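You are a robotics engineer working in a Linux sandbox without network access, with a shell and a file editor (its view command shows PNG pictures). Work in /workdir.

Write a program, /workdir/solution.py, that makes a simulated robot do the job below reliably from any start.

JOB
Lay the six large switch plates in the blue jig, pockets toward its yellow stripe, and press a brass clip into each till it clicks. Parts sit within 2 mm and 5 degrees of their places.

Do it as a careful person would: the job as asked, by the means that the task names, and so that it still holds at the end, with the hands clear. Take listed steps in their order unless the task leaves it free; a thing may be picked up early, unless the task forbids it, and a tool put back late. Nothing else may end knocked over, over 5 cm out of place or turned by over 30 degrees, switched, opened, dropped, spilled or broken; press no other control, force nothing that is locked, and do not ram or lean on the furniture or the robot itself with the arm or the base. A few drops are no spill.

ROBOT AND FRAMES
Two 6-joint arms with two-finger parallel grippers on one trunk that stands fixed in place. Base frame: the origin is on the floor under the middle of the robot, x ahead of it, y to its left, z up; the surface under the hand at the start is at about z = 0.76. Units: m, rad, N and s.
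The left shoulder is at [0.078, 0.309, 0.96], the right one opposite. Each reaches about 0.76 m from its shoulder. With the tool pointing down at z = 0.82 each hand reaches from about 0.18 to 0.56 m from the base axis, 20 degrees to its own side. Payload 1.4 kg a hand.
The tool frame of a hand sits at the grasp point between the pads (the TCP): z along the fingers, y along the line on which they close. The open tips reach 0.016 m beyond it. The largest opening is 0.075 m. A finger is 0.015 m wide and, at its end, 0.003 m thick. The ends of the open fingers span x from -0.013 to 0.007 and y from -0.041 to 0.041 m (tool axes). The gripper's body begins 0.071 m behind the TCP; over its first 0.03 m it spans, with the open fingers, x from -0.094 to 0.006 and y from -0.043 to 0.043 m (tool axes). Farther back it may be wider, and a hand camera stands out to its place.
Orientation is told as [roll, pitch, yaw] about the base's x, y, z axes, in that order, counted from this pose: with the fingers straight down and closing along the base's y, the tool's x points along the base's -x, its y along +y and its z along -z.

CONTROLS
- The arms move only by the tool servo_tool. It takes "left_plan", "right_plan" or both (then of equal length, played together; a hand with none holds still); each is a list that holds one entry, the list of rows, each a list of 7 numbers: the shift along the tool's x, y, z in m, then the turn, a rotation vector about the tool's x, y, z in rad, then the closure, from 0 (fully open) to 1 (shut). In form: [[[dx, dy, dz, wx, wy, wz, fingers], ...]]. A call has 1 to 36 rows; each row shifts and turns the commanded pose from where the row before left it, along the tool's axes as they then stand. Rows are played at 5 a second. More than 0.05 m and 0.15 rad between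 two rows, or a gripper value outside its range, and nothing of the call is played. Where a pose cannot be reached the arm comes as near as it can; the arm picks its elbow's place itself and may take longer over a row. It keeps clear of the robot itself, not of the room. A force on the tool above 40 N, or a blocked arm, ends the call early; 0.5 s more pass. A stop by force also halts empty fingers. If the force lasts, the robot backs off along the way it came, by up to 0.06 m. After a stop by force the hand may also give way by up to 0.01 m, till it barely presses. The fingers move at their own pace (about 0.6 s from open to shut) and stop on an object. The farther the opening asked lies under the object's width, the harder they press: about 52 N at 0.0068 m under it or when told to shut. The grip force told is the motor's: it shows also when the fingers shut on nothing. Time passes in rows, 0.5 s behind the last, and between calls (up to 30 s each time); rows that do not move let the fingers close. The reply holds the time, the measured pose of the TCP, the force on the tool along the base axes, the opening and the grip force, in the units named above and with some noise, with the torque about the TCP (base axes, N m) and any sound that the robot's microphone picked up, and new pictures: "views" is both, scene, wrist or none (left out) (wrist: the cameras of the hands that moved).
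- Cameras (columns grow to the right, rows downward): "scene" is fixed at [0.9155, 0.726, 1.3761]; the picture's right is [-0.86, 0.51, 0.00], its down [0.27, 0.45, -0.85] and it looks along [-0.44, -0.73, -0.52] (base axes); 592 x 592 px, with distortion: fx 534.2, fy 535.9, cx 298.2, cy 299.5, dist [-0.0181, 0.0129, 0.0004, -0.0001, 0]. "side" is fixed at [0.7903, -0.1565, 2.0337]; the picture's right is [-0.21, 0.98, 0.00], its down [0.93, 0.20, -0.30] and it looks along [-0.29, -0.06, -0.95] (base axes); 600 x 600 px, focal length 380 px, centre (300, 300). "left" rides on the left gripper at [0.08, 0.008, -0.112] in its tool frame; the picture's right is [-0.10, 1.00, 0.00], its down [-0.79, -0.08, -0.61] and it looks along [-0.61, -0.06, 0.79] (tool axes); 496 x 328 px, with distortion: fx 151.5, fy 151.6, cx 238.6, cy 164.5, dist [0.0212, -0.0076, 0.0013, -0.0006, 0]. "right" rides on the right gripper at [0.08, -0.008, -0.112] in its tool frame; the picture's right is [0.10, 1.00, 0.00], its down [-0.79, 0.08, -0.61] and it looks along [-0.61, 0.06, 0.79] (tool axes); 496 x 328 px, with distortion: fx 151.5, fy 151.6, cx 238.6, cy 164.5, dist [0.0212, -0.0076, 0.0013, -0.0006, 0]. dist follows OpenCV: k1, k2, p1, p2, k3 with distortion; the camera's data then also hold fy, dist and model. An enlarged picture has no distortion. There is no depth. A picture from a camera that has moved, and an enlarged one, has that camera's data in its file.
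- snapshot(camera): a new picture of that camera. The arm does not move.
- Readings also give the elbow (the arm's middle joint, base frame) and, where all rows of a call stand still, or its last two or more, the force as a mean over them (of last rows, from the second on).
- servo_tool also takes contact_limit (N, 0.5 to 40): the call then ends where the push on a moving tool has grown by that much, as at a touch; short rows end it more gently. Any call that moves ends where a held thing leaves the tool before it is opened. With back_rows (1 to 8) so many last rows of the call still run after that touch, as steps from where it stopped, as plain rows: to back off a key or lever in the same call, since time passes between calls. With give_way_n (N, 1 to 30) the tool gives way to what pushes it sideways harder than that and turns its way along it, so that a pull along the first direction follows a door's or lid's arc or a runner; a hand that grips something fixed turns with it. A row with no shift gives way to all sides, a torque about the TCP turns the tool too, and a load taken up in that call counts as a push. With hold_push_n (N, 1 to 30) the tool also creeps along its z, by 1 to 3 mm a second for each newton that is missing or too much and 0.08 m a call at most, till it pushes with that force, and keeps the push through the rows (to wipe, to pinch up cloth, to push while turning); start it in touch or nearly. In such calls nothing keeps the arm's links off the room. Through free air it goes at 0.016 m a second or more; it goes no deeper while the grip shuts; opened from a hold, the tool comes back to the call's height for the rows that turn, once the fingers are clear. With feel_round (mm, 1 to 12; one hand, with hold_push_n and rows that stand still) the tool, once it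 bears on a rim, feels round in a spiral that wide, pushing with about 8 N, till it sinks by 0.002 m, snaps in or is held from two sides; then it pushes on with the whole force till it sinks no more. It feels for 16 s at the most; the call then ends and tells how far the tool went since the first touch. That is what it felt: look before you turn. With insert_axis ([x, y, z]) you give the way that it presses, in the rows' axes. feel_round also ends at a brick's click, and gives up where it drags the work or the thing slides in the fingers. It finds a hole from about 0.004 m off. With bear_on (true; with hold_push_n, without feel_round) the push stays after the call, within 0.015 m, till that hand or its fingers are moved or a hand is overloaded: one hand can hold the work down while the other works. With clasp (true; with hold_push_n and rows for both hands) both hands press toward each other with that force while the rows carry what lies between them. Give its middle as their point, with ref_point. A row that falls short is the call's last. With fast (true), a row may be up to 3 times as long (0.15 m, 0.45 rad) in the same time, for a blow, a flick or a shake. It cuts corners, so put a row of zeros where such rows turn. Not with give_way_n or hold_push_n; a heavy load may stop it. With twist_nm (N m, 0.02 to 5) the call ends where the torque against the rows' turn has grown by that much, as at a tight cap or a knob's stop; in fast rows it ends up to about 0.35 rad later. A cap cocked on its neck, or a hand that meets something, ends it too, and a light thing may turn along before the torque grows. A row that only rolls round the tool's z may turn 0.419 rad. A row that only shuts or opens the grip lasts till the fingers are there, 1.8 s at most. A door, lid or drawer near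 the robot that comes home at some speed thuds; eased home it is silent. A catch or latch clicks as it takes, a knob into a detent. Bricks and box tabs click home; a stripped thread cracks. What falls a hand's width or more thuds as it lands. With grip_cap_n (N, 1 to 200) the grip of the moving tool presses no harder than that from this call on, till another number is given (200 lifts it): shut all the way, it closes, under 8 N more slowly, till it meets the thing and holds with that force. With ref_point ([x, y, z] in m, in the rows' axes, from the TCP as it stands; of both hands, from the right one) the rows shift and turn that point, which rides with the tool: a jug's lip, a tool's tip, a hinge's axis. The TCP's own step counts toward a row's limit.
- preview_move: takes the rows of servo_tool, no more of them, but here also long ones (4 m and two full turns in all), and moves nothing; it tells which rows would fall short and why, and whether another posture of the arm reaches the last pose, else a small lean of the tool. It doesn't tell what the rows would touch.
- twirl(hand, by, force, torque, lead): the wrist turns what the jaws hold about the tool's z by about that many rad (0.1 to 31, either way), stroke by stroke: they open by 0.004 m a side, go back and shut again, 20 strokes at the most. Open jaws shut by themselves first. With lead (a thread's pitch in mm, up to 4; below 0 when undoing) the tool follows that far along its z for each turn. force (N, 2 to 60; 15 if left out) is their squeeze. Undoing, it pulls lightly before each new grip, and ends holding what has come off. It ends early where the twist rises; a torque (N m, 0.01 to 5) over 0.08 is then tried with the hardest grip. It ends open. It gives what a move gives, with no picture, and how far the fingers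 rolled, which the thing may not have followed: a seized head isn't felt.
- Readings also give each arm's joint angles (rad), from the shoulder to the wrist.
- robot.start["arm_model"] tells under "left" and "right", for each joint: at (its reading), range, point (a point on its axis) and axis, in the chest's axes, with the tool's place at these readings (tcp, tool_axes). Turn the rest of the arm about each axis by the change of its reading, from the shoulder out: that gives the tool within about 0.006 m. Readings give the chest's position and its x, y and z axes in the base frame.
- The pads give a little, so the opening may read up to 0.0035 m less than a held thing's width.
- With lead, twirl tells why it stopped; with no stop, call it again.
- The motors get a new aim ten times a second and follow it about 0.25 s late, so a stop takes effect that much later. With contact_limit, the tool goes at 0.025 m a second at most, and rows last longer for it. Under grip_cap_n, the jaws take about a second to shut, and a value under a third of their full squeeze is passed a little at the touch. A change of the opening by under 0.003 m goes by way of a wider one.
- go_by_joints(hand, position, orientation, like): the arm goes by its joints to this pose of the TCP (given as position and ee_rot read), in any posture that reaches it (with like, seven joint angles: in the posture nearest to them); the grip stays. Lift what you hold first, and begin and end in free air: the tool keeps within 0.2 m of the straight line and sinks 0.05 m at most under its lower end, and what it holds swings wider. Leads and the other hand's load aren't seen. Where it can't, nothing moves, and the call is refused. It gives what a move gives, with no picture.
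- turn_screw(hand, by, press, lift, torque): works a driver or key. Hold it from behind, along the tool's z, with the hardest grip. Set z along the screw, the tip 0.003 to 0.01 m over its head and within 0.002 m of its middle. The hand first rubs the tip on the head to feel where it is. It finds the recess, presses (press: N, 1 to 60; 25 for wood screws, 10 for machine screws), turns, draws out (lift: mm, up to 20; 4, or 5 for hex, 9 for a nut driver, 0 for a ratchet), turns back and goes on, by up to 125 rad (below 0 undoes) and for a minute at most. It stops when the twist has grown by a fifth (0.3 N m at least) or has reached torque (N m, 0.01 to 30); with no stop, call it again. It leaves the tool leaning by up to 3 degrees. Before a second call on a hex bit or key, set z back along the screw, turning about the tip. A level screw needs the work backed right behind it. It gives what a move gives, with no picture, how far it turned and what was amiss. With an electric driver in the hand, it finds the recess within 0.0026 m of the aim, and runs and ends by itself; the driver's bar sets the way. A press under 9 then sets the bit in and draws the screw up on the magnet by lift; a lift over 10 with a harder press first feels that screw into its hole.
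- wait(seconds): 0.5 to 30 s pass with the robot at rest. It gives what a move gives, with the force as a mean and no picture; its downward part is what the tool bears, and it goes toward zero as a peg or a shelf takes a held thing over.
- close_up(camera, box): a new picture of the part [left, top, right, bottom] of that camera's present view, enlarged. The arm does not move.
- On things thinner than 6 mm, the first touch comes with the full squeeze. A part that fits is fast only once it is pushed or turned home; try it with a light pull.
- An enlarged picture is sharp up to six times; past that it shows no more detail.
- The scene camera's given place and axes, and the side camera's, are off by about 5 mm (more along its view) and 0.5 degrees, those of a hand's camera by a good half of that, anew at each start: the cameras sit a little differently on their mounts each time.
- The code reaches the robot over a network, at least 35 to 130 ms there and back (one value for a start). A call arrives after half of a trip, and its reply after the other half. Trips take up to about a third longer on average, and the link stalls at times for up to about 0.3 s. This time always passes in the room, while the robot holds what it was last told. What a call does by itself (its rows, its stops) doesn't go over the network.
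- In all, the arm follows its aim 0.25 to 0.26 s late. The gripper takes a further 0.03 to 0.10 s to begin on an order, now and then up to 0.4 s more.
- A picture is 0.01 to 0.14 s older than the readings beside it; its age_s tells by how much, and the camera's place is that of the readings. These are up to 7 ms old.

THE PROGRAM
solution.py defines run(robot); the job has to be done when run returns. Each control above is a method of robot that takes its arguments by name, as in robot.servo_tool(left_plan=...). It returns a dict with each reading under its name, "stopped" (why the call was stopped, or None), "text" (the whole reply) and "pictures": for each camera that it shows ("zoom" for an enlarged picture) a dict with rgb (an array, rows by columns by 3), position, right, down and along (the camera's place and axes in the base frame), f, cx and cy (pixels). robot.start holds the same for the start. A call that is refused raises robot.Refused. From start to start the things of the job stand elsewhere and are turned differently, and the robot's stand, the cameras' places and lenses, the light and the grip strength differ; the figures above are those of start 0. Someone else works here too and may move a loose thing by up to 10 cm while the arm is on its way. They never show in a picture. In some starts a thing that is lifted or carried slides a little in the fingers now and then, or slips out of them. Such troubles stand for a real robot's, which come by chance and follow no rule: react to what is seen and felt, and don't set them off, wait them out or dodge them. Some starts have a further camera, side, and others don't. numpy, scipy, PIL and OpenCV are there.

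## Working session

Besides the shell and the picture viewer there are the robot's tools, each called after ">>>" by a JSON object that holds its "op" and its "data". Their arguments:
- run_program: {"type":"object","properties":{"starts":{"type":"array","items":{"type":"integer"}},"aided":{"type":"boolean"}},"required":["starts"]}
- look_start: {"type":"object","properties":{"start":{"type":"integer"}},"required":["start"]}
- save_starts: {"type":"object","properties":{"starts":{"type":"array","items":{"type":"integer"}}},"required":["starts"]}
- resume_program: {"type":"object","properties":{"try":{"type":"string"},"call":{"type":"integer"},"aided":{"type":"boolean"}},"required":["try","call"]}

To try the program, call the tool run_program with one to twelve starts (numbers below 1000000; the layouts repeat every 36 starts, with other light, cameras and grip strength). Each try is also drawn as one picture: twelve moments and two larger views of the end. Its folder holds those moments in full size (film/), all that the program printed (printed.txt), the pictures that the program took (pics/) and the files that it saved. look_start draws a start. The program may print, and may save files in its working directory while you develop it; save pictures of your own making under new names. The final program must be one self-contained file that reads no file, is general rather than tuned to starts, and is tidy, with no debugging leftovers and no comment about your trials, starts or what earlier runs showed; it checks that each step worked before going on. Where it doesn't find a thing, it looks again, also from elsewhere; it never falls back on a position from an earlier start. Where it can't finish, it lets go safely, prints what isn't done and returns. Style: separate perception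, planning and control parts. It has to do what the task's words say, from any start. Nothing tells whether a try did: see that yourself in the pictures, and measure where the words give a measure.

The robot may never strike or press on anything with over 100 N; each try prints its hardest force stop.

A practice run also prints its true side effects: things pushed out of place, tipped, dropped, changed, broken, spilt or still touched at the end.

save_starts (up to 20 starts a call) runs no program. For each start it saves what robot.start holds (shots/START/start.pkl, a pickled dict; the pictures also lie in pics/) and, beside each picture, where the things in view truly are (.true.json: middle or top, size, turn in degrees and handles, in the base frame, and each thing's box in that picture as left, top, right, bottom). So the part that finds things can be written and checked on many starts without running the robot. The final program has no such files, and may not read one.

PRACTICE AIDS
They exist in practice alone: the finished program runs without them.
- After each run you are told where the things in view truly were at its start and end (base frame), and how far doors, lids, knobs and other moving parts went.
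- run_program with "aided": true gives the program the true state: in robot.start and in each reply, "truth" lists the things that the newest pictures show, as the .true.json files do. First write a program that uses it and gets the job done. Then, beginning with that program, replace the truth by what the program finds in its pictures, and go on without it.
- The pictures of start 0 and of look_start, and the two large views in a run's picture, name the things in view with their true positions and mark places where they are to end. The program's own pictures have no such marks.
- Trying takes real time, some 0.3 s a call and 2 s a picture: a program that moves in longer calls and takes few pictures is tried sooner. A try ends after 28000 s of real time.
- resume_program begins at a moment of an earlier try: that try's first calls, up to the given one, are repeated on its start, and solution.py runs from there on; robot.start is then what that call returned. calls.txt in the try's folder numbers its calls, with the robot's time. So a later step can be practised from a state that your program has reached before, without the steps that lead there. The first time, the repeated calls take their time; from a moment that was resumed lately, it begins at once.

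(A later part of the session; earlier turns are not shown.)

```bash
cd /workdir && cat src/b_see.py | head -420
```

```text
# ======================================================================
# Perception
# ======================================================================

def line_edges(start, end, pieces, trim, normal=(0, 0, 1), facing=0.0):
    """Pieces of an edge, given in mm, that shows where its face is turned to the camera.

    Each piece is a row of start, end, the face's normal and the least facing.
    """
    start, end = np.array(start, float), np.array(end, float)
    along = (end - start) / np.linalg.norm(end - start)
    stops = np.linspace(start + along * trim, end - along * trim, pieces + 1) * MM
    return [np.r_[a, b, normal, facing] for a, b in zip(stops, stops[1:])]


def rectangle_edges(x0, x1, half_y, z, pieces, trim, walls=0, face=1, facing=0.0, y=0.0):
    """Edges of a level rectangle that show with its top or bottom `face`, or with its outer or inner `walls` (1, -1)."""
    corners = [(x1, y - half_y, z), (x1, y + half_y, z), (x0, y + half_y, z), (x0, y - half_y, z)]
    outward = np.array([(1, 0, 0), (0, 1, 0), (-1, 0, 0), (0, -1, 0)])
    edges = []
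    for i in range(4):
        normal = walls * outward[i] if walls else (0, 0, face)
        edges += line_edges(corners[i], corners[(i + 1) % 4], pieces[1 - i % 2], trim, normal, facing)
    return edges


@dataclass(eq=False)
class Kind:
    """A kind of part: its size, the turn that maps it on itself, and its edges."""
    name: str
    size: np.ndarray
    period: float
    seat_depth: float
    edges: np.ndarray

    @property
    def corners(self):
        return box_corners(self.size[0] / 2, self.size[1] / 2, 0, self.size[2])


def plate_edges():
    return np.array(rectangle_edges(-27.8, 27.8, 12.35, 10, (8, 4), 2)
                    + rectangle_edges(-27.5, 27.5, 12.25, 0, (8, 4), 2, walls=1, facing=0.15)
                    + rectangle_edges(-1.3, 20.55, 6.95, 10, (5, 4), 1))


def clip_edges():
    edges = rectangle_edges(5, 10.3, 6.4, 12, (2, 4), 0.6) + rectangle_edges(-10.3, -5, 6.4, 12, (2, 4), 0.6)
    edges += rectangle_edges(-10.3, 10.3, 6.3, 0.4, (6, 4), 1, walls=1, facing=0.1)
    edges += rectangle_edges(-10.3, 10.3, 6.3, 0.4, (6, 4), 1, face=-1, facing=0.1)
    for sign in (-1, 1):
        edges += line_edges((-5, sign * 6.3, 11), (5, sign * 6.3, 11), 2, 1)
        edges += line_edges((-5, sign * 6.4, 11), (5, sign * 6.4, 11), 2, 1, (0, sign, 0), 0.5)
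        edges += line_edges((sign * 10.4, -6.4, 12), (sign * 10.4, 6.4, 12), 2, 1, (sign, 0, 0), 0.5)
    for sx, sy in itertools.product((-1, 1), repeat=2):
        edges += line_edges((sx * 5, sy * 6.4, 12), (sx * 10.4, sy * 6.4, 12), 1, 0.6, (0, sy, 0), 0.5)
        for normal in ((sx, 0, 0), (0, sy, 0)):
            edges += line_edges((sx * 10.5, sy * 6.5, 0), (sx * 10.5, sy * 6.5, 11), 2, 1, normal, 0.1)
    return np.array(edges)


PLATE = Kind("plate", np.array([56, 25, 10]) * MM, 2 * np.pi, 4 * MM, plate_edges())
CLIP = Kind("clip", np.array([21, 13, 12]) * MM, np.pi, 5 * MM, clip_edges())
CLIP_IN_PLATE = make_pose((9.65 * MM, 0, PLATE.size[2] - CLIP.seat_depth))

# Standard deviations of the pose of a part that stands on the table, lies anyhow, or should be in its seat.
UPRIGHT = np.array([5 * MM, 5 * MM, 2.5 * MM, 0.012, 0.012, 0.15])
ASKEW = np.array([6 * MM, 6 * MM, 6 * MM, 0.2, 0.2, 0.2])
SEATED = np.array([2 * MM, 2 * MM, 1 * MM, 0.08, 0.05, 0.05])

SLOTS = range(6)
SLOT_PITCH = 42 * MM
JIG_SIZE = np.array([90, 275.2, 12]) * MM
JIG_CORNERS = box_corners(JIG_SIZE[0] / 2, JIG_SIZE[1] / 2, -JIG_SIZE[2], 0)
STRIPE = box_corners(6.5 * MM, 0.123, 0, 0) + (36.5 * MM, 0, 0)
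JIG_OUTLINE = rectangle_edges(-45, 45, 137.6, 0, (6, 24), 6) + rectangle_edges(31.8, 41.2, 120.5, 0, (1, 24), 1)


def slot_pose(slot):
    """Where a plate sits in the jig's frame."""
    return make_pose((0, (slot - 2.5) * SLOT_PITCH, -PLATE.seat_depth))


def seat_pose(kind, slot):
    """Where a part of either kind belongs in the jig's frame."""
    return slot_pose(slot) if kind is PLATE else slot_pose(slot) @ CLIP_IN_PLATE


def jig_edges(filled=()):
    """Edges of the jig, with those of plates in the slots that are filled."""
    edges = JIG_OUTLINE + rectangle_edges(-45, 45, 137.6, -12, (6, 24), 6, walls=1, facing=0.2)
    for slot in SLOTS:
        y = slot_pose(slot)[1, 3] / MM
        if slot in filled:
            edges += rectangle_edges(-28, 28, 12.5, 6, (4, 2), 2, y=y)
        else:
            edges += rectangle_edges(-28.5, 28.5, 13.05, 0, (4, 2), 2, walls=-1, facing=0.3, y=y)
    return np.array(edges)


class Picture:
    """An enlarged picture, the pose it was taken from, and what the hand hides in it."""

    def __init__(self, shot, pose):
        self.rgb = np.ascontiguousarray(shot["rgb"])
        self.focal, self.centre = shot["f"], np.array([shot["cx"], shot["cy"]]) - 0.5
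        self.pose = pose
        self.soft = cv2.GaussianBlur(np.sqrt(self.rgb.astype(np.float32) / 255), (0, 0), 0.7)
        self.hidden = np.ones(self.rgb.shape[:2], np.uint8)
        self.hidden[2:-2, 2:-2] = 0

    def project(self, points):
        local = carry(inverse(self.pose), points)
        return local[..., :2] / np.maximum(local[..., 2:], 1e-3) * self.focal + self.centre

    def scale(self, pose):
        """Pixels to a millimetre at a pose."""
        return self.focal * MM / np.linalg.norm(pose[:3, 3] - self.pose[:3, 3])

    def silhouette(self, solids, margin):
        """Mask of some convex solids, each given by its corners, widened by `margin` pixels."""
        mask = np.zeros_like(self.hidden)
        for corners in solids:
            hull = cv2.convexHull(np.round(self.project(corners).clip(-1e4, 1e4)).astype(np.int32))
            cv2.fillConvexPoly(mask, hull, 1)
            cv2.polylines(mask, [hull], True, 1, 2 * int(margin) + 1)
        return mask

    def hide_hand(self, tool, opening, doubt):
        solids = [box_corners(0.05, 0.08, -0.09, -0.058) + (-0.04, 0, 0)]
        for side in (-1, 1):
            for pair in zip(FINGER_SECTIONS, FINGER_SECTIONS[1:]):
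                solids.append([(x, side * (opening / 2 + y), z) for z, thickness, back in pair
                               for x in (TIP_FRONT, back) for y in (0, thickness)])
        self.hidden |= self.silhouette([carry(tool, solid) for solid in solids], 2 + doubt * self.focal / 0.14)

    def sample(self, image, pixels, outside=0):
        pixels = pixels.astype(np.float32)
        return cv2.remap(image, pixels[..., 0], pixels[..., 1], cv2.INTER_LINEAR, borderValue=outside)

    @cached_property
    def colours(self):
        """How much each pixel is jig blue, and how much brass or yellow, from 0 to 1."""
        red, green, blue = cv2.split(cv2.GaussianBlur(self.rgb.astype(np.float32), (0, 0), 0.8))
        blueness, yellowness = (blue - red) / (blue + 15), (green - blue) / (red + 15)
        return np.dstack([(blueness - 0.3) / 0.15 + 0.5, (yellowness - 0.25) / 0.1 + 0.5]).clip(0, 1)

    def slid(self, pose, rise):
        """The pose moved along its line of sight until it is `rise` higher."""
        sight = pose[:3, 3] - self.pose[:3, 3]
        return make_pose(sight * rise / sight[2]) @ pose

    @cached_property
    def grey(self):
        return self.soft.mean(2)

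    @cached_property
    def glare(self):
        """Where the picture is so bright that brass would lose its colour."""
        green = cv2.GaussianBlur(self.rgb[..., 1], (0, 0), 0.8).astype(np.float32)
        return np.clip((green / max(green.max(), 200) - 0.8) / 0.08, 0, 1)


@dataclass
class Fit:
    """A fitted pose, the share of its edges in view, and the share of those that was confirmed."""
    pose: np.ndarray
    score: float
    seen: float
    askew: bool = False


def find_edges(image, hidden, ends, reach):
    """For each projected piece of edge: the nearest clear image edge, its normal and weight."""
    along = ends[:, 1] - ends[:, 0]
    normal = along[:, ::-1] * (1, -1) / (np.linalg.norm(along, axis=1, keepdims=True) + 1e-9)
    radius = int(2 * reach + 2)
    steps = np.arange(-radius - 1, radius + 2)
    stations = ends[:, None, 0] + along[:, None] * ((np.arange(7) + 0.5) / 7)[:, None]
    grid = (stations[:, :, None] + normal[:, None, None] * steps[:, None]).reshape(-1, len(steps), 2)
    grid = grid.astype(np.float32)
    profile = cv2.remap(image, grid[..., 0], grid[..., 1], cv2.INTER_LINEAR, borderMode=cv2.BORDER_REPLICATE)
    profile = profile.reshape(len(ends), 7, len(steps), -1).mean(1)
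    covered = cv2.remap(hidden, grid[..., 0], grid[..., 1], cv2.INTER_NEAREST, borderValue=1)
    covered = covered.reshape(len(ends), 7, -1).any(1)[:, 1:-1]
    slope, steps = np.linalg.norm(profile[:, 2:] - profile[:, :-2], axis=2), steps[1:-1]
    peak = np.zeros(slope.shape, bool)
    peak[:, 1:-1] = (slope[:, 1:-1] >= slope[:, 2:]) & (slope[:, 1:-1] > slope[:, :-2])
    peak &= ~covered
    best = np.argmax(peak * np.sqrt(slope) * np.exp(-0.5 * (steps / reach) ** 2), 1).clip(1, len(steps) - 2)
    rows = np.arange(len(ends))
    before, at, after = (slope[rows, best + i] for i in (-1, 0, 1))
    offset = steps[best] + np.clip(0.5 * (before - after) / (before - 2 * at + after - 1e-9), -0.5, 0.5)
    in_view = ~covered[:, radius]
    weight = np.clip(at / 0.03, 0, 1) ** 2 * peak[rows, best] * in_view
    return ends.mean(1) + normal * offset[:, None], normal, weight, in_view


def fit_edges(picture, edges, start, spread, reaches, image=None, covers=()):
    """Align a model's edges with the picture, held to the start by six standard deviations."""
    image = picture.soft if image is None else image
    hidden = picture.hidden | picture.silhouette(covers, 3)
    view, stiffness, pose = inverse(picture.pose), np.asarray(spread, float) ** -2, start
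    for reach in reaches:
        middles = (edges[:, :3] + edges[:, 3:6]) / 2
        sight = carry(inverse(pose), picture.pose[:3, 3]) - middles
        shown = (sight * edges[:, 6:9]).sum(1) > edges[:, 9] * np.linalg.norm(sight, axis=1)
        if not shown.any():
            return Fit(pose, 0.0, 0.0)
        middles = middles[shown]
        ends = picture.project(carry(pose, edges[shown, :6].reshape(-1, 2, 3)))
        target, normal, weight, in_view = find_edges(image, hidden, ends, reach)
        scale = max(reach / 2.5, 0.5)
        for _ in range(4):
            local = carry(view @ pose, middles)
            miss = ((picture.project(carry(pose, middles)) - target) * normal).sum(1)
            pull = np.c_[normal, -(normal * local[:, :2]).sum(1) / local[:, 2]] * picture.focal / local[:, 2:]
            pull = pull @ (view @ pose)[:3, :3]
            jacobian = np.c_[pull, np.cross(middles, pull)]
            weighted = jacobian.T * weight / (scale ** 2 + miss ** 2) / 4
            pose = nudged(pose, -np.linalg.solve(weighted @ jacobian + np.diag(stiffness),
                                                 weighted @ miss + stiffness * step_between(start, pose)))
    confirmed = (np.sqrt(weight) * (np.abs(miss) < max(1.0, 0.3 * picture.scale(pose)))).sum()
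    return Fit(pose, confirmed / max(in_view.sum(), 1), in_view.mean())


def edge_field(image, valid, blur):
    """Direction of an image's edges as a doubled angle, near 1 in length where they are clear."""
    image = cv2.GaussianBlur(image, (0, 0), blur)
    down, across = cv2.Sobel(image, -1, 0, 1) * blur / 8, cv2.Sobel(image, -1, 1, 0) * blur / 8
    dd, da, aa = (down * down).sum(2), (down * across).sum(2), (across * across).sum(2)
    valid = cv2.erode(valid.astype(np.uint8), np.ones((5, 5), np.uint8)) > 0
    noise = max(0.004, 3 * np.sqrt(np.median((dd + aa)[valid]))) if valid.any() else 1.0
    directions = np.dstack([aa - dd, -2 * da]) * (valid / (dd + aa + noise ** 2))[..., None]
    return cv2.GaussianBlur(directions.astype(np.float32), (0, 0), blur)


class Overhead:
    """A square of a level plane as seen in a picture; rows run along x, columns along y."""

    def __init__(self, picture, centre, half, z, cell):
        self.picture, self.cell = picture, cell
        reach = int(half / cell)
        rows, columns = np.mgrid[-reach:reach + 1, -reach:reach + 1] * cell
        self.points = np.dstack([rows + centre[0], columns + centre[1], np.full(rows.shape, z)])
        self.pixels = picture.project(self.points)
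        self.valid = picture.sample(picture.hidden.astype(np.float32), self.pixels, 1) < 0.01

    def warp(self, image):
        return self.picture.sample(image, self.pixels)

    def peaks(self, score, spacing, count):
        """The cells where a score is highest, at least `spacing` apart, with that score."""
        score = score.astype(np.float32)
        for _ in range(count):
            row, column = map(int, np.unravel_index(score.argmax(), score.shape))
            yield (row, column), score[row, column]
            cv2.circle(score, (column, row), int(spacing / self.cell), -1.0, -1)

    def search(self, features, stencil, yaws, spacing, count):
        """The best matches of a stencil, each as score and pose."""
        size, half = len(features), len(stencil(0, self.cell)) // 2
        padded = (fft.next_fast_len(size + 2 * half, True),) * 2
        spectrum = fft.rfft2(features.astype(np.float32), padded, axes=(0, 1))
        scores = []
        for yaw in yaws:
            template = fft.rfft2(stencil(yaw, self.cell)[::-1, ::-1].astype(np.float32), padded, axes=(0, 1))
            scores.append(fft.irfft2((spectrum * template).sum(2), padded)[half:half + size, half:half + size])
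        scores = np.array(scores)
        return [(score, make_pose(self.points[cell], rot_z(yaws[scores[:, cell[0], cell[1]].argmax()])))
                for cell, score in self.peaks(scores.max(0), spacing, count)]


def jig_stencil(yaw, cell):
    half = int(0.165 / cell)
    x, y, _ = np.moveaxis(np.dstack([*(np.mgrid[-half:half + 1, -half:half + 1] * cell),
                                     np.zeros((2 * half + 1,) * 2)]) @ rot_z(yaw), 2, 0)
    body = (abs(x) < JIG_SIZE[0] / 2) & (abs(y) < JIG_SIZE[1] / 2)
    stripe = (abs(x - 0.0365) < 0.008) & (abs(y) < 0.12)
    around = (abs(x) < JIG_SIZE[0] / 2 + 0.02) & (abs(y) < JIG_SIZE[1] / 2 + 0.02) & ~body
    return np.dstack([(body & ~stripe) * 1.0 - around, 3.0 * stripe]) / body.sum()


def outline_stencil(kind):
    """Stencil of the edges on a part's top face."""
    top = kind.edges[kind.edges[:, 8] == 1]

    def stencil(yaw, cell):
        half = int(np.hypot(*kind.size[:2]) / 2 / cell) + 2
        starts, ends = top[:, :3] @ rot_z(yaw).T, top[:, 3:6] @ rot_z(yaw).T
        doubled = 2 * np.arctan2(*(ends - starts)[:, 1::-1].T)
        template = np.zeros((2 * half + 1, 2 * half + 1, 2))
        for share in (np.arange(6) + 0.5) / 6:
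            cells = np.round((starts + share * (ends - starts))[:, :2] / cell).astype(int) + half
            np.add.at(template, tuple(cells.T), np.c_[np.cos(doubled), np.sin(doubled)])
        return template / (6 * len(top))
    return stencil


def fit_jig(picture, guess):
    """The empty jig, which may be some centimetres from the guess."""
    spread = np.r_[[0.03] * 3, [0.1] * 3]
    masks = cv2.GaussianBlur(picture.colours, (0, 0), 1.5)
    guess = fit_edges(picture, np.array(JIG_OUTLINE), guess, spread, (20, 14, 10, 7, 5, 3), image=masks).pose
    return fit_edges(picture, jig_edges(), guess, spread, (5, 3, 2, 1.5, 1.2))


def track_jig(picture, guess, filled, covers=()):
    """The jig in a close view, where it is within a few millimetres of the guess."""
    reach = 2 * MM * picture.focal / np.linalg.norm(picture.pose[2, 3] - guess[2, 3])
    return fit_edges(picture, jig_edges(filled), guess, [1.5 * MM] * 3 + [0.005] * 3,
                     np.geomspace(max(reach, 2), 1.3, 5), covers=covers)


def find_jig(picture):
    """The jig, found by its colours anywhere before the robot, or None."""
    z = TABLE_Z + JIG_SIZE[2]
    overhead = Overhead(picture, (0.45, 0), 0.4, z, 4 * MM)
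    features = overhead.warp(picture.colours) * overhead.valid[..., None]
    (score, guess), = overhead.search(features, jig_stencil, np.arange(0, 360, 4) * DEG, 0, 1)
    if score < 0.4:
        return None
    fit = fit_jig(picture, guess)
    return fit if fit.score > 0.7 and fit.seen > 0.5 else None


def likeness(picture, kind, poses):
    """How well the colours suit a part at each of some poses, from 0 to 1.

    A plate has a plain rim that is neither blue nor brass.  A clip is brass, which may
    glare or look dark; its top has a steel ball between two posts, and its other faces are plain.
    """
    def grade(image, points, worst, best, normal=None, facing=0.0):
        pixels = picture.project(np.einsum("nij,ej->nei", poses[:, :3, :3], points) + poses[:, None, :3, 3])
        values = np.ma.array(picture.sample(image, pixels), mask=picture.sample(picture.hidden, pixels, 1) > 0)
        grades = np.clip((values.mean(1).filled(best) - worst) / (best - worst), 0, 1)
        return grades if normal is None else np.where(sight @ normal > facing, grades, 1)

    sight = np.einsum("nij,ni->nj", poses[:, :3, :3], picture.pose[:3, 3] - poses[:, :3, 3])
    sight /= np.linalg.norm(sight, axis=1, keepdims=True)
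    scale = picture.scale(poses[0])
    roughness = np.abs(picture.grey - cv2.GaussianBlur(picture.grey, (0, 0), 1.2 * scale))
    if kind is PLATE:
        rim = np.r_[grid(np.linspace(-24, 24, 13), (-9.7, 9.7), [10]), grid((-24, 24), (-5, 0, 5), [10])]
        return grade(picture.colours.max(2), rim, 0.85, 0.2) * grade(roughness, rim, 0.05, 0.022)
    brass = picture.colours[..., 1]
    bright = np.maximum(brass, picture.glare)
    ball = np.r_[grid((-1.5, 0, 1.5), [0], [11.5]), grid([0], (-1.5, 1.5), [11.5])]
    grades = (grade(np.maximum(bright, picture.grey < 0.42), grid((-9, 0, 9), (-5, 5), [3]), 0.2, 0.6)
              * grade(bright, grid((-9, -6.5, 6.5, 9), (-4.5, 0, 4.5), [12]), 0.4, 0.8, (0, 0, 1), 0.3)
              * grade(cv2.GaussianBlur(brass, (0, 0), 0.5 * scale), ball, 1.0, 0.35, (0, 0, 1), 0.45))
    for normal in np.array([(1, 0, 0), (-1, 0, 0), (0, 1, 0), (0, -1, 0), (0, 0, -1)]):
        face = grid(*[[side] if side else (-0.45, 0, 0.45) for side in normal]) / MM * kind.size / 2
        grades *= grade(roughness, face + (0, 0, kind.size[2] / 2), 0.06, 0.025, normal, 0.5)
    return grades


def fit_part(picture, kind, guess, spread=UPRIGHT, slack=1.5 * MM, covers=()):
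    """Refine the pose of a part that is within about `slack` of the guess."""
    reaches = np.geomspace(max(slack / MM * picture.scale(guess), 2), 1.3, 5)
    fit = fit_edges(picture, kind.edges, guess, spread, reaches, covers=covers)
    fit.score *= likeness(picture, kind, fit.pose[None])[0]
    return fit


def around(pose, *choices):
    """All poses got by nudging one with up to six lists of steps, one list for each axis."""
    steps = np.array(list(itertools.product(*choices, *[[0.0]] * (6 - len(choices)))))
    changes = np.tile(np.eye(4), (len(steps), 1, 1))
    changes[:, :3, :3], changes[:, :3, 3] = Rotation.from_rotvec(steps[:, 3:]).as_matrix(), steps[:, :3]
    return pose @ changes


def fit_best(picture, kind, guesses, spread=UPRIGHT, count=3, covers=()):
    """Fit a part from those few of many guessed poses whose edges suit the picture best."""
    directions = edge_field(picture.soft, picture.hidden == 0, max(0.8, 0.45 * picture.scale(guesses[0])))
    turns, places = guesses[:, :3, :3], guesses[:, None, :3, 3]
    starts, ends, normals = (np.einsum("nij,ej->nei", turns, kind.edges[:, i:i + 3]) for i in (0, 3, 6))
    sight = picture.pose[:3, 3] - places - starts
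    shown = (sight * normals).sum(2) > kind.edges[:, 9] * np.linalg.norm(sight, axis=2)
    starts, ends = picture.project(starts + places), picture.project(ends + places)
    doubled = 2 * np.arctan2(*np.moveaxis(ends - starts, 2, 0))
    found = picture.sample(directions, (starts + ends) / 2)
    agreement = (found[..., 0] * np.cos(doubled) + found[..., 1] * np.sin(doubled)) * shown
    scores = agreement.sum(1) / np.sqrt(shown.sum(1) + 10) * likeness(picture, kind, guesses)
    fits, corners = [], np.einsum("nij,ej->nei", turns, kind.corners) + places
    for _ in range(count):
        best = scores.argmax()
        fits.append(fit_part(picture, kind, guesses[best], spread, 1 * MM, covers=covers))
        scores[np.abs(corners - corners[best]).max((1, 2)) < 3 * MM] = -np.inf
    return best_of(fits)


def fit_lying(picture, kind, guess, askew):
    """Refine the pose of a loose part from a close view."""
    steps = np.arange(-6, 7) * MM
    turns = around(make_pose(guess[:3, 3]), steps, steps, np.array([-4, -1, 2]) * MM, [0], [0], (-0.07, 0, 0.07))
    return fit_best(picture, kind, turns @ make_pose(rotation=guess[:3, :3]), ASKEW if askew else UPRIGHT)


def fit_held(picture, kind, guess, quarter, thorough):
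    """Refine the pose of a part in the fingers, which close along its y axis if `quarter` is even.

    One picture does not tell how deep the part sits, so that is kept.  If `thorough`,
    it may have slid far across the fingers or turned between them.
    """
    axis = 1 - quarter % 2
    spread = np.array([2 * MM, 2 * MM, 0.3 * MM, 0.01, 0.01, 0.01])
    spread[axis], spread[3 + axis] = 0.4 * MM, 0.02

    def search(slides, turns):
        steps = [slides * MM, slides * MM, [0], [0], [0]]
        steps[axis], steps[3 + axis] = [0], turns
        return fit_best(picture, kind, around(guess, *steps), spread)

    if not thorough:
        return fit_part(picture, kind, guess, spread, 0.8 * MM)
    fit = search(np.arange(-3, 3.1, 0.5), [0])
```

```bash
cd /workdir && cat src/b_see.py | sed -n 421,620p; cat src/d_ctl.py
```

```text
    if fit.score < 0.75:
        slid = search(np.arange(-12, 12.1, 0.5), np.arange(-8, 9) * 0.05)
        if slid.score > max(fit.score + 0.2, 0.7):
            return slid
    return fit


def plate_candidates(picture, centre, half, floor, known):
    """Poses at which the outline of a plate seems to show, outside some known solids."""
    overhead = Overhead(picture, centre, half + 0.03, floor + PLATE.size[2], 1 * MM)
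    unknown = overhead.warp(picture.silhouette(known, 2)) == 0
    edges = edge_field(overhead.warp(picture.soft), overhead.valid, 0.8) * unknown[..., None]
    calm = np.clip(1.6 - 2 * cv2.blur(np.linalg.norm(edges, axis=2), (25, 25)), 0, 1)
    pale = cv2.dilate(1 - overhead.warp(picture.colours.max(2)), np.ones((5, 5)))
    yaws = np.arange(0, 360, 5) * DEG
    matches = overhead.search(edges * (calm * pale)[..., None], outline_stencil(PLATE), yaws, 0.012, 8)
    return [raised(pose, -PLATE.size[2]) for score, pose in matches if score > 0.15]


def clip_candidates(picture, centre, half, floor, known):
    """Places of spots of brass, outside some known solids."""
    overhead = Overhead(picture, centre, half + 0.02, floor + CLIP.size[2] / 2, 1 * MM)
    brass = overhead.warp(picture.colours[..., 1] * (picture.silhouette(known, 2) == 0))
    spots = cv2.GaussianBlur(brass, (0, 0), 6) - cv2.GaussianBlur(brass, (0, 0), 16)
    peaks = overhead.peaks(spots, 0.014, 10)
    return [make_pose((*overhead.points[cell][:2], floor)) for cell, score in peaks if score > 0.12]


def best_of(fits):
    return max(fits, key=lambda fit: fit.score)


def either_way(picture, fit, spread):
    """A plate's fit or the one turned round about the pocket, which may suit a partly hidden plate better."""
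    turned = fit.pose @ make_pose((2 * CLIP_IN_PLATE[0, 3], 0, 0), rot_z(np.pi))
    return best_of([fit, fit_part(picture, PLATE, turned, spread)])


def upright_plates(picture, centre, half, known):
    steps = np.arange(-3, 4) * 1.2 * MM
    for start in plate_candidates(picture, centre, half, TABLE_Z, known):
        guesses = around(start, steps, steps, [0], [0], [0], (-0.05, 0, 0.05, np.pi))
        yield either_way(picture, fit_best(picture, PLATE, guesses, count=2), UPRIGHT)


def upright_clips(picture, centre, half, known):
    steps = np.arange(-7, 8) * 1.2 * MM
    for start in clip_candidates(picture, centre, half, TABLE_Z, known):
        guesses = around(start, steps, steps, [0], [0], [0], np.arange(0, 180, 10) * DEG)
        yield fit_best(picture, CLIP, guesses, count=2)


def askew_plates(picture, centre, half, known):
    steps, top = np.arange(-2, 3) * 1.8 * MM, make_pose((0, 0, PLATE.size[2]))
    for start in plate_candidates(picture, centre, half, TABLE_Z + 10 * MM, known)[:5]:
        guesses = [around(picture.slid(start @ top, rise) @ make_pose(rotation=rot_z(turn)), steps, steps, [0],
                          np.arange(-2, 3) * 0.2, np.arange(-3, 4) * 0.12, (-0.08, 0, 0.08)) @ inverse(top)
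                   for rise in (-6 * MM, 5 * MM) for turn in (0, np.pi)]
        fit = best_of(fit_best(picture, PLATE, some, ASKEW, 2) for some in guesses)
        yield either_way(picture, fit_part(picture, PLATE, fit.pose, ASKEW, 2.5 * MM), ASKEW)


def askew_clips(picture, centre, half, known):
    steps, middle = np.arange(-4, 5) * 1.6 * MM, make_pose((0, 0, CLIP.size[2] / 2))
    tumbles = [rot_y(pitch) @ rot_x(roll) for pitch in (-0.4, 0, 0.4) for roll in np.linspace(0, np.pi, 9)]
    tumbles += [rot_y(pitch) for pitch in np.linspace(0.8, 2.35, 5)]
    for start in clip_candidates(picture, centre, half, TABLE_Z + 9 * MM, known)[:3]:
        turns = around(start @ middle, steps, steps, [0], [0], [0], np.arange(0, 360, 12) * DEG)
        fit = best_of(fit_best(picture, CLIP, turns @ make_pose(rotation=tumble) @ inverse(middle), ASKEW, 1)
                      for tumble in tumbles)
        yield best_of([fit, fit_part(picture, CLIP, fit.pose, ASKEW)])


def distinct(kind, fits):
    """The convincing ones among some fits, one for each part."""
    found = []
    for fit in sorted(fits, key=lambda fit: 0.08 * fit.askew - fit.score):
        if fit.score > 0.6 and fit.seen > 0.8 and all(distance(fit.pose, f.pose) > 0.9 * kind.size[1] for f in found):
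            found.append(fit)
    return found


def find_parts(picture, kind, centre, half, jig, filled, askew):
    """Loose parts of a kind within about `half` of a place: upright on the table or, if `askew`, lying anyhow."""
    def clear_of_jig(pose):
        corners = [picture.slid(make_pose(point), jig[2, 3] - point[2])[:3, 3] for point in carry(pose, kind.corners)]
        return (np.abs(carry(inverse(jig), corners))[1::2, :2] > JIG_SIZE[:2] / 2).any(1).all()

    upright, anyhow = (upright_plates, askew_plates) if kind is PLATE else (upright_clips, askew_clips)
    seats = [jig @ seat_pose(kind, slot) for slot in filled]
    known = [carry(jig, STRIPE)] + [carry(seat, kind.corners) for seat in seats]
    fits = distinct(kind, [fit for fit in upright(picture, centre, half, known) if clear_of_jig(fit.pose)])
    if askew:
        known += [carry(fit.pose, kind.corners) for fit in fits if fit.score > 0.8]
        fits += [replace(fit, askew=True) for fit in anyhow(picture, centre, half, known)
                 if -8 * MM < carry(fit.pose, kind.corners)[:, 2].min() - TABLE_Z < 0.03]
    return [fit for fit in distinct(kind, fits) if all(distance(fit.pose, seat) > 8 * MM for seat in seats)]


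class Clutter:
    """A map of where the table has looked plain, apart from the parts found on it."""

    CENTRE, HALF, CELL = np.array([0.45, 0.0]), 0.55, 2 * MM

    def __init__(self):
        self.level = np.ones((2 * int(self.HALF / self.CELL) + 1,) * 2, np.float32)

    def add(self, picture, solids):
        overhead = Overhead(picture, self.CENTRE, self.HALF, TABLE_Z, self.CELL)
        image = cv2.GaussianBlur(picture.soft, (0, 0), 1.0)
        contrast = np.abs(cv2.Laplacian(image, -1, ksize=5)).max(2) * (picture.silhouette(solids, 10) == 0)
        level = overhead.warp(cv2.dilate(contrast, np.ones((3, 3))))
        near = np.linalg.norm(overhead.points - picture.pose[:3, 3], axis=2) < 0.45
        self.level = np.where(overhead.valid & near, np.minimum(self.level, level), self.level)

    def mark(self, pose):
        """Note that something lies under a pose."""
        row, column = np.round((pose[:2, 3] - self.CENTRE) / self.CELL).astype(int) + len(self.level) // 2
        cv2.circle(self.level, (int(column), int(row)), int(0.03 / self.CELL), 1.0, -1)

    def at(self, points):
        """The share of some points of the table that did not look plain."""
        cells = np.round((points[:, :2] - self.CENTRE) / self.CELL).astype(int) + len(self.level) // 2
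        return (self.level[tuple(cells.clip(0, len(self.level) - 1).T)] > 0.5).mean()


def find_fingertips(picture, jig):
    """Pixels of the two fingertips against the jig, left one first, or None."""
    face = [(x, y, 0) for x in (-0.04, 0.027) for y in (-0.12, 0.12)]
    backdrop = picture.silhouette([carry(jig, face)], 0)
    fingers = cv2.morphologyEx((picture.colours[..., 0] < 0.5) * backdrop, cv2.MORPH_OPEN, np.ones((3, 3)))
    count, labels, stats, _ = cv2.connectedComponentsWithStats(fingers)
    if count < 3:
        return None
    tips = []
    for label in 1 + np.argsort(stats[1:, cv2.CC_STAT_AREA])[-2:]:
        top = stats[label, cv2.CC_STAT_TOP]
        column = np.nonzero(labels[top:top + 4] == label)[1].mean()
        if top < 4 or not backdrop[top - 4, int(column)]:
            return None
        tips.append((column, top - 0.5))
    return np.array(sorted(tips))


def fingertip_points(opening):
    """The points of the tool that `find_fingertips` sees."""
    return np.array([(TIP_FRONT, side * (opening / 2 + 2 * MM), TIP_Z) for side in (-1, 1)])


class Calibration:
    """Fits both arm models and the jig's place to views of the jig and of the fingertips."""

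    def __init__(self, models):
        self.models = models
        self.jig_views = {model: [] for model in models}
        self.tip_views = {model: [] for model in models}
        self.touch_views = {model: [] for model in models}
        self.jig = None

    def add_jig(self, model, q, play, picture, pose):
        self.jig_views[model].append((q, play, inverse(picture.pose) @ pose))
        if self.jig is None:
            self.jig = make_pose((*pose[:2, 3], TABLE_Z + JIG_SIZE[2]), rot_z(yaw_of(pose)))

    def add_tips(self, model, opening, picture, pixels):
        self.tip_views[model].append((opening, (pixels - picture.centre) / picture.focal))

    def add_touch(self, model, picture, pose):
        """Note a view of the jig taken while the fingertips rest on it."""
        self.touch_views[model].append(inverse(pose) @ picture.pose)

    def misses(self, model, jig):
        """How far the model misses each of its views, in standard deviations."""
        mount, misses = model.mount, []
        for q, play, seen in self.jig_views[model]:
            miss = step_between(jig, model.actual(q, play) @ mount @ seen)
            misses.append(miss / (0.4 * MM, 0.4 * MM, 0.5 * MM, 0.002, 0.004, 0.0015))
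        for camera in self.touch_views[model]:
            misses.append(carry(camera @ inverse(mount), [(0, 0, TIP_Z)])[:, 2] / (0.1 * MM))
        for opening, rays in self.tip_views[model]:
            local = carry(inverse(mount), fingertip_points(opening))
            misses.append((local[:, :2] / local[:, 2:] - rays).ravel() / 0.001)
        return misses

    def solve(self, models):
        count = len(ArmModel.TYPICAL)
        start = self.jig

        def residuals(x):
            self.jig = nudged(start, (x[0] * 0.01, x[1] * 0.01, 0, 0, 0, x[2] * 0.02))
            terms = [x[3:]]
            for model, errors in zip(models, x[3:].reshape(-1, count)):
                model.errors = ArmModel.TYPICAL + errors * ArmModel.SPREAD
                terms += [miss / (1 + (miss / 3) ** 2) ** 0.25 for miss in self.misses(model, self.jig)]
            return np.concatenate(terms)

        x = np.concatenate([np.zeros(3)] + [(m.errors - ArmModel.TYPICAL) / ArmModel.SPREAD for m in models])
        residuals(least_squares(residuals, x, max_nfev=25, ftol=1e-4).x)


# ======================================================================
# Control of one arm
# ======================================================================

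def read_pose(position, angles):
    return make_pose(position, Rotation.from_euler("xyz", angles).as_matrix() @ POINTING_DOWN)


def camera_pose(shot):
    axes = np.column_stack([shot["right"], shot["down"], shot["along"]])
    return make_pose(shot["position"], Rotation.from_matrix(axes).as_matrix())


def between(a, b, step, turn):
    """Poses on the straight way from a to b, ending with b."""
    change = step_between(a, b)
    count = int(np.ceil(max(np.linalg.norm(change[:3]) / step, np.linalg.norm(change[3:]) / turn, 1e-6)))
    return [nudged(a, change * (i + 1) / count) for i in range(count)]


class Arm:
    """One arm with its hand and camera.  Poses are actual ones unless called nominal."""

    # How far friction makes each joint trail its aim.
    LAG = np.array([3.7, 15.5, 10.0, 10.0, 9.5, 6.8]) * 1e-3
    MOST_ROWS = 36

    def __init__(self, robot, name):
        self.robot, self.name = robot, name
        self.side = 1 if name == "left" else -1
        self.lens = robot.start["pictures"][name]
        self.aim = read_pose(robot.start[name + "_position"], robot.start[name + "_ee_rot"])
        self.model = ArmModel(self.side, inverse(self.aim) @ camera_pose(self.lens))
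        self.q, self.play = self.model.solve(self.aim), np.zeros(6)
        self.opening, self.closure = robot.start[name + "_opening"], 0.0
        self.mount_doubt = 8 * MM
        self.trim = np.zeros(3)
        self.lift, self.clicks = 0.0, 0

    @property
    def pose(self):
        return self.model.actual(self.q, self.play)

    @property
    def holding(self):
        return self.closure == 1 and self.opening > 6 * MM

    def holds(self, width):
        return self.holding and -4.5 * MM < self.opening - width < 1.5 * MM

    @property
    def fingertips(self):
        corners = [(x, side * (self.opening / 2 + 1.5 * MM), TIP_Z) for x in (TIP_FRONT, TIP_BACK) for side in (-1, 1)]
        return carry(self.pose, corners)

    def call(self, control, **arguments):
        try:
            return control(**arguments)
        except self.robot.Refused as refusal:
            raise Setback(f"the robot refused: {refusal}") from refusal

    def read(self, reply):
        q = self.model.solve(read_pose(reply[self.name + "_position"], reply[self.name + "_ee_rot"]))
        self.play = np.clip(self.play + (q - self.q) / 0.004, -1, 1)
        self.q, self.opening, self.lift = q, reply[self.name + "_opening"], reply[self.name + "_force"][2]
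        for sound in re.findall("snap|click|pop", str(reply.get("heard"))):
            self.clicks += -1 if sound == "pop" else 1

    def look(self, points, margin=0.0):
        """An enlarged picture that shows these points with some margin round them."""
        camera = self.pose @ self.model.mount
        local = carry(inverse(camera), points)
        depth = np.maximum(local[:, 2:], 0.02)
        pixels = local[:, :2] / depth * self.lens["f"] + (self.lens["cx"], self.lens["cy"])
        border = margin / depth * self.lens["f"]
        frame = np.array(self.lens["rgb"].shape[1::-1], float)
        low, high = (pixels - border).min(0).clip(0, frame), (pixels + border).max(0).clip(0, frame)
        size = frame * np.clip(((high - low) / frame).max(), 1 / 6, 0.9)
        corner = np.clip((low + high - size) / 2, 0, frame - size)
        shot = self.call(self.robot.close_up, camera=self.name, box=[*map(float, corner), *map(float, corner + size)])
        picture = Picture(shot["pictures"]["zoom"], camera)
        picture.hide_hand(self.pose, self.opening, self.mount_doubt)
        return picture

    def play_rows(self, aims, rest=0):
        """Send the motors through nominal poses, then rest for some rows."""
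        steps, last = [], self.aim
        for aim in aims:
            for pose in between(last, aim, 0.048, 0.145):
                steps.append(step_between(last, pose))
                last = pose
        rows = [[*map(float, step), float(self.closure)] for step in steps + [np.zeros(6)] * rest]
        for first in range(0, len(rows), self.MOST_ROWS):
            reply = self.call(self.robot.servo_tool, **{self.name + "_plan": [rows[first:first + self.MOST_ROWS]]})
            self.read(reply)
            if reply["stopped"] or "out of reach" in reply["text"]:
                self.aim, self.trim = self.model.nominal(self.q), np.zeros(3)
                raise Setback(f"the {self.name} arm stopped: {reply['stopped'] or 'out of reach'}")
        self.aim = last

    def follow(self, joints, rest=1):
        """Go through these motor angles, aiming ahead of each joint by its lag."""
        aims, at = [], self.q
        for q in np.clip(joints, self.model.LOWER_LIMITS, self.model.UPPER_LIMITS):
            aims.append(self.model.nominal(q + self.LAG * np.clip((q - at) / 0.003, -1, 1)))
            at = np.clip(at, q - 0.003, q + 0.003)
        self.play_rows(aims, rest)

    def swing(self, q):
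        """Go by the joints, for long moves high above the table."""
        count = int(np.abs(q - self.q) @ (12, 12, 9, 7, 7, 6)) + 1
        self.follow([self.q + (q - self.q) * (i + 1) / count for i in range(count)])

    def travel(self, *poses, step=0.03, rest=1):
        """Go along straight lines through these poses."""
        way, last = [], self.pose
        for pose in poses:
            way += between(last, pose, step, 0.12)
            last = pose
        self.follow([self.model.motors(pose) for pose in way], rest)

    def rise(self, clearance):
        """Lift the hand that far above the table, drawing it in where the arm is stretched."""
        lack = clearance - lowest_point(self.model, self.pose)
        if lack > 5 * MM:
            self.travel(plan_lift(self.model, self.pose, lack), rest=0)

    def set_opening(self, opening, rest=2):
        self.closure = float(np.clip(1 - opening / FULL_OPENING, 0, 1))
        self.play_rows([], rest)

    def press(self, start, depth):
        """Push down by aiming `depth` under a nominal pose; the soft joints turn that into force."""
        self.play_rows(between(self.aim, raised(start, -depth), 3 * MM, 0.05), rest=1)

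    def relax(self):
        """Aim where the arm is, so that it stops pushing."""
        self.play_rows(between(self.aim, self.model.nominal(self.q), 8 * MM, 0.05))

    def withdraw(self, gap):
        """Glide up from beside a part."""
        self.travel(*plan_glide(self.model, self.pose, gap)[::-1], step=5 * MM, rest=0)

    def release(self):
        self.relax()
        self.set_opening(self.opening + 12 * MM)
        self.withdraw(3 * MM)

    def set_trim(self, trim):
        """Shift all further aims by so much."""
        trim = np.clip(trim, -7 * MM, 7 * MM)
        self.aim, self.trim = make_pose(self.trim - trim) @ self.aim, trim

    def correct(self, target):
        """Learn from what the hand has missed a pose by."""
        self.set_trim(self.trim + 0.8 * (target - self.pose)[:3, 3])

    def approach(self, target, tolerance, gap=GAPS[0], tries=4):
        """Glide to a pose, again and again until the hand is within `tolerance`; tells whether it is within twice that."""
        far, near = plan_glide(self.model, target, gap)
        trim = self.trim
        for attempt in range(tries):
            if attempt:
                self.correct(target)
            self.travel(*[near] * (attempt > 0), far, near, target, step=5 * MM)
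            DBG('approach', name=self.name, miss=rot_z(-self.model.bearing(target[:3, 3])) @ (target - self.pose)[:3, 3], attempt=attempt, q=self.q, trim=self.trim)
            miss = np.abs((target - self.pose)[:3, 3] / tolerance).max()
            if miss < 1:
                break
        if miss > 2:
            self.set_trim(trim)
        return miss < 2
```

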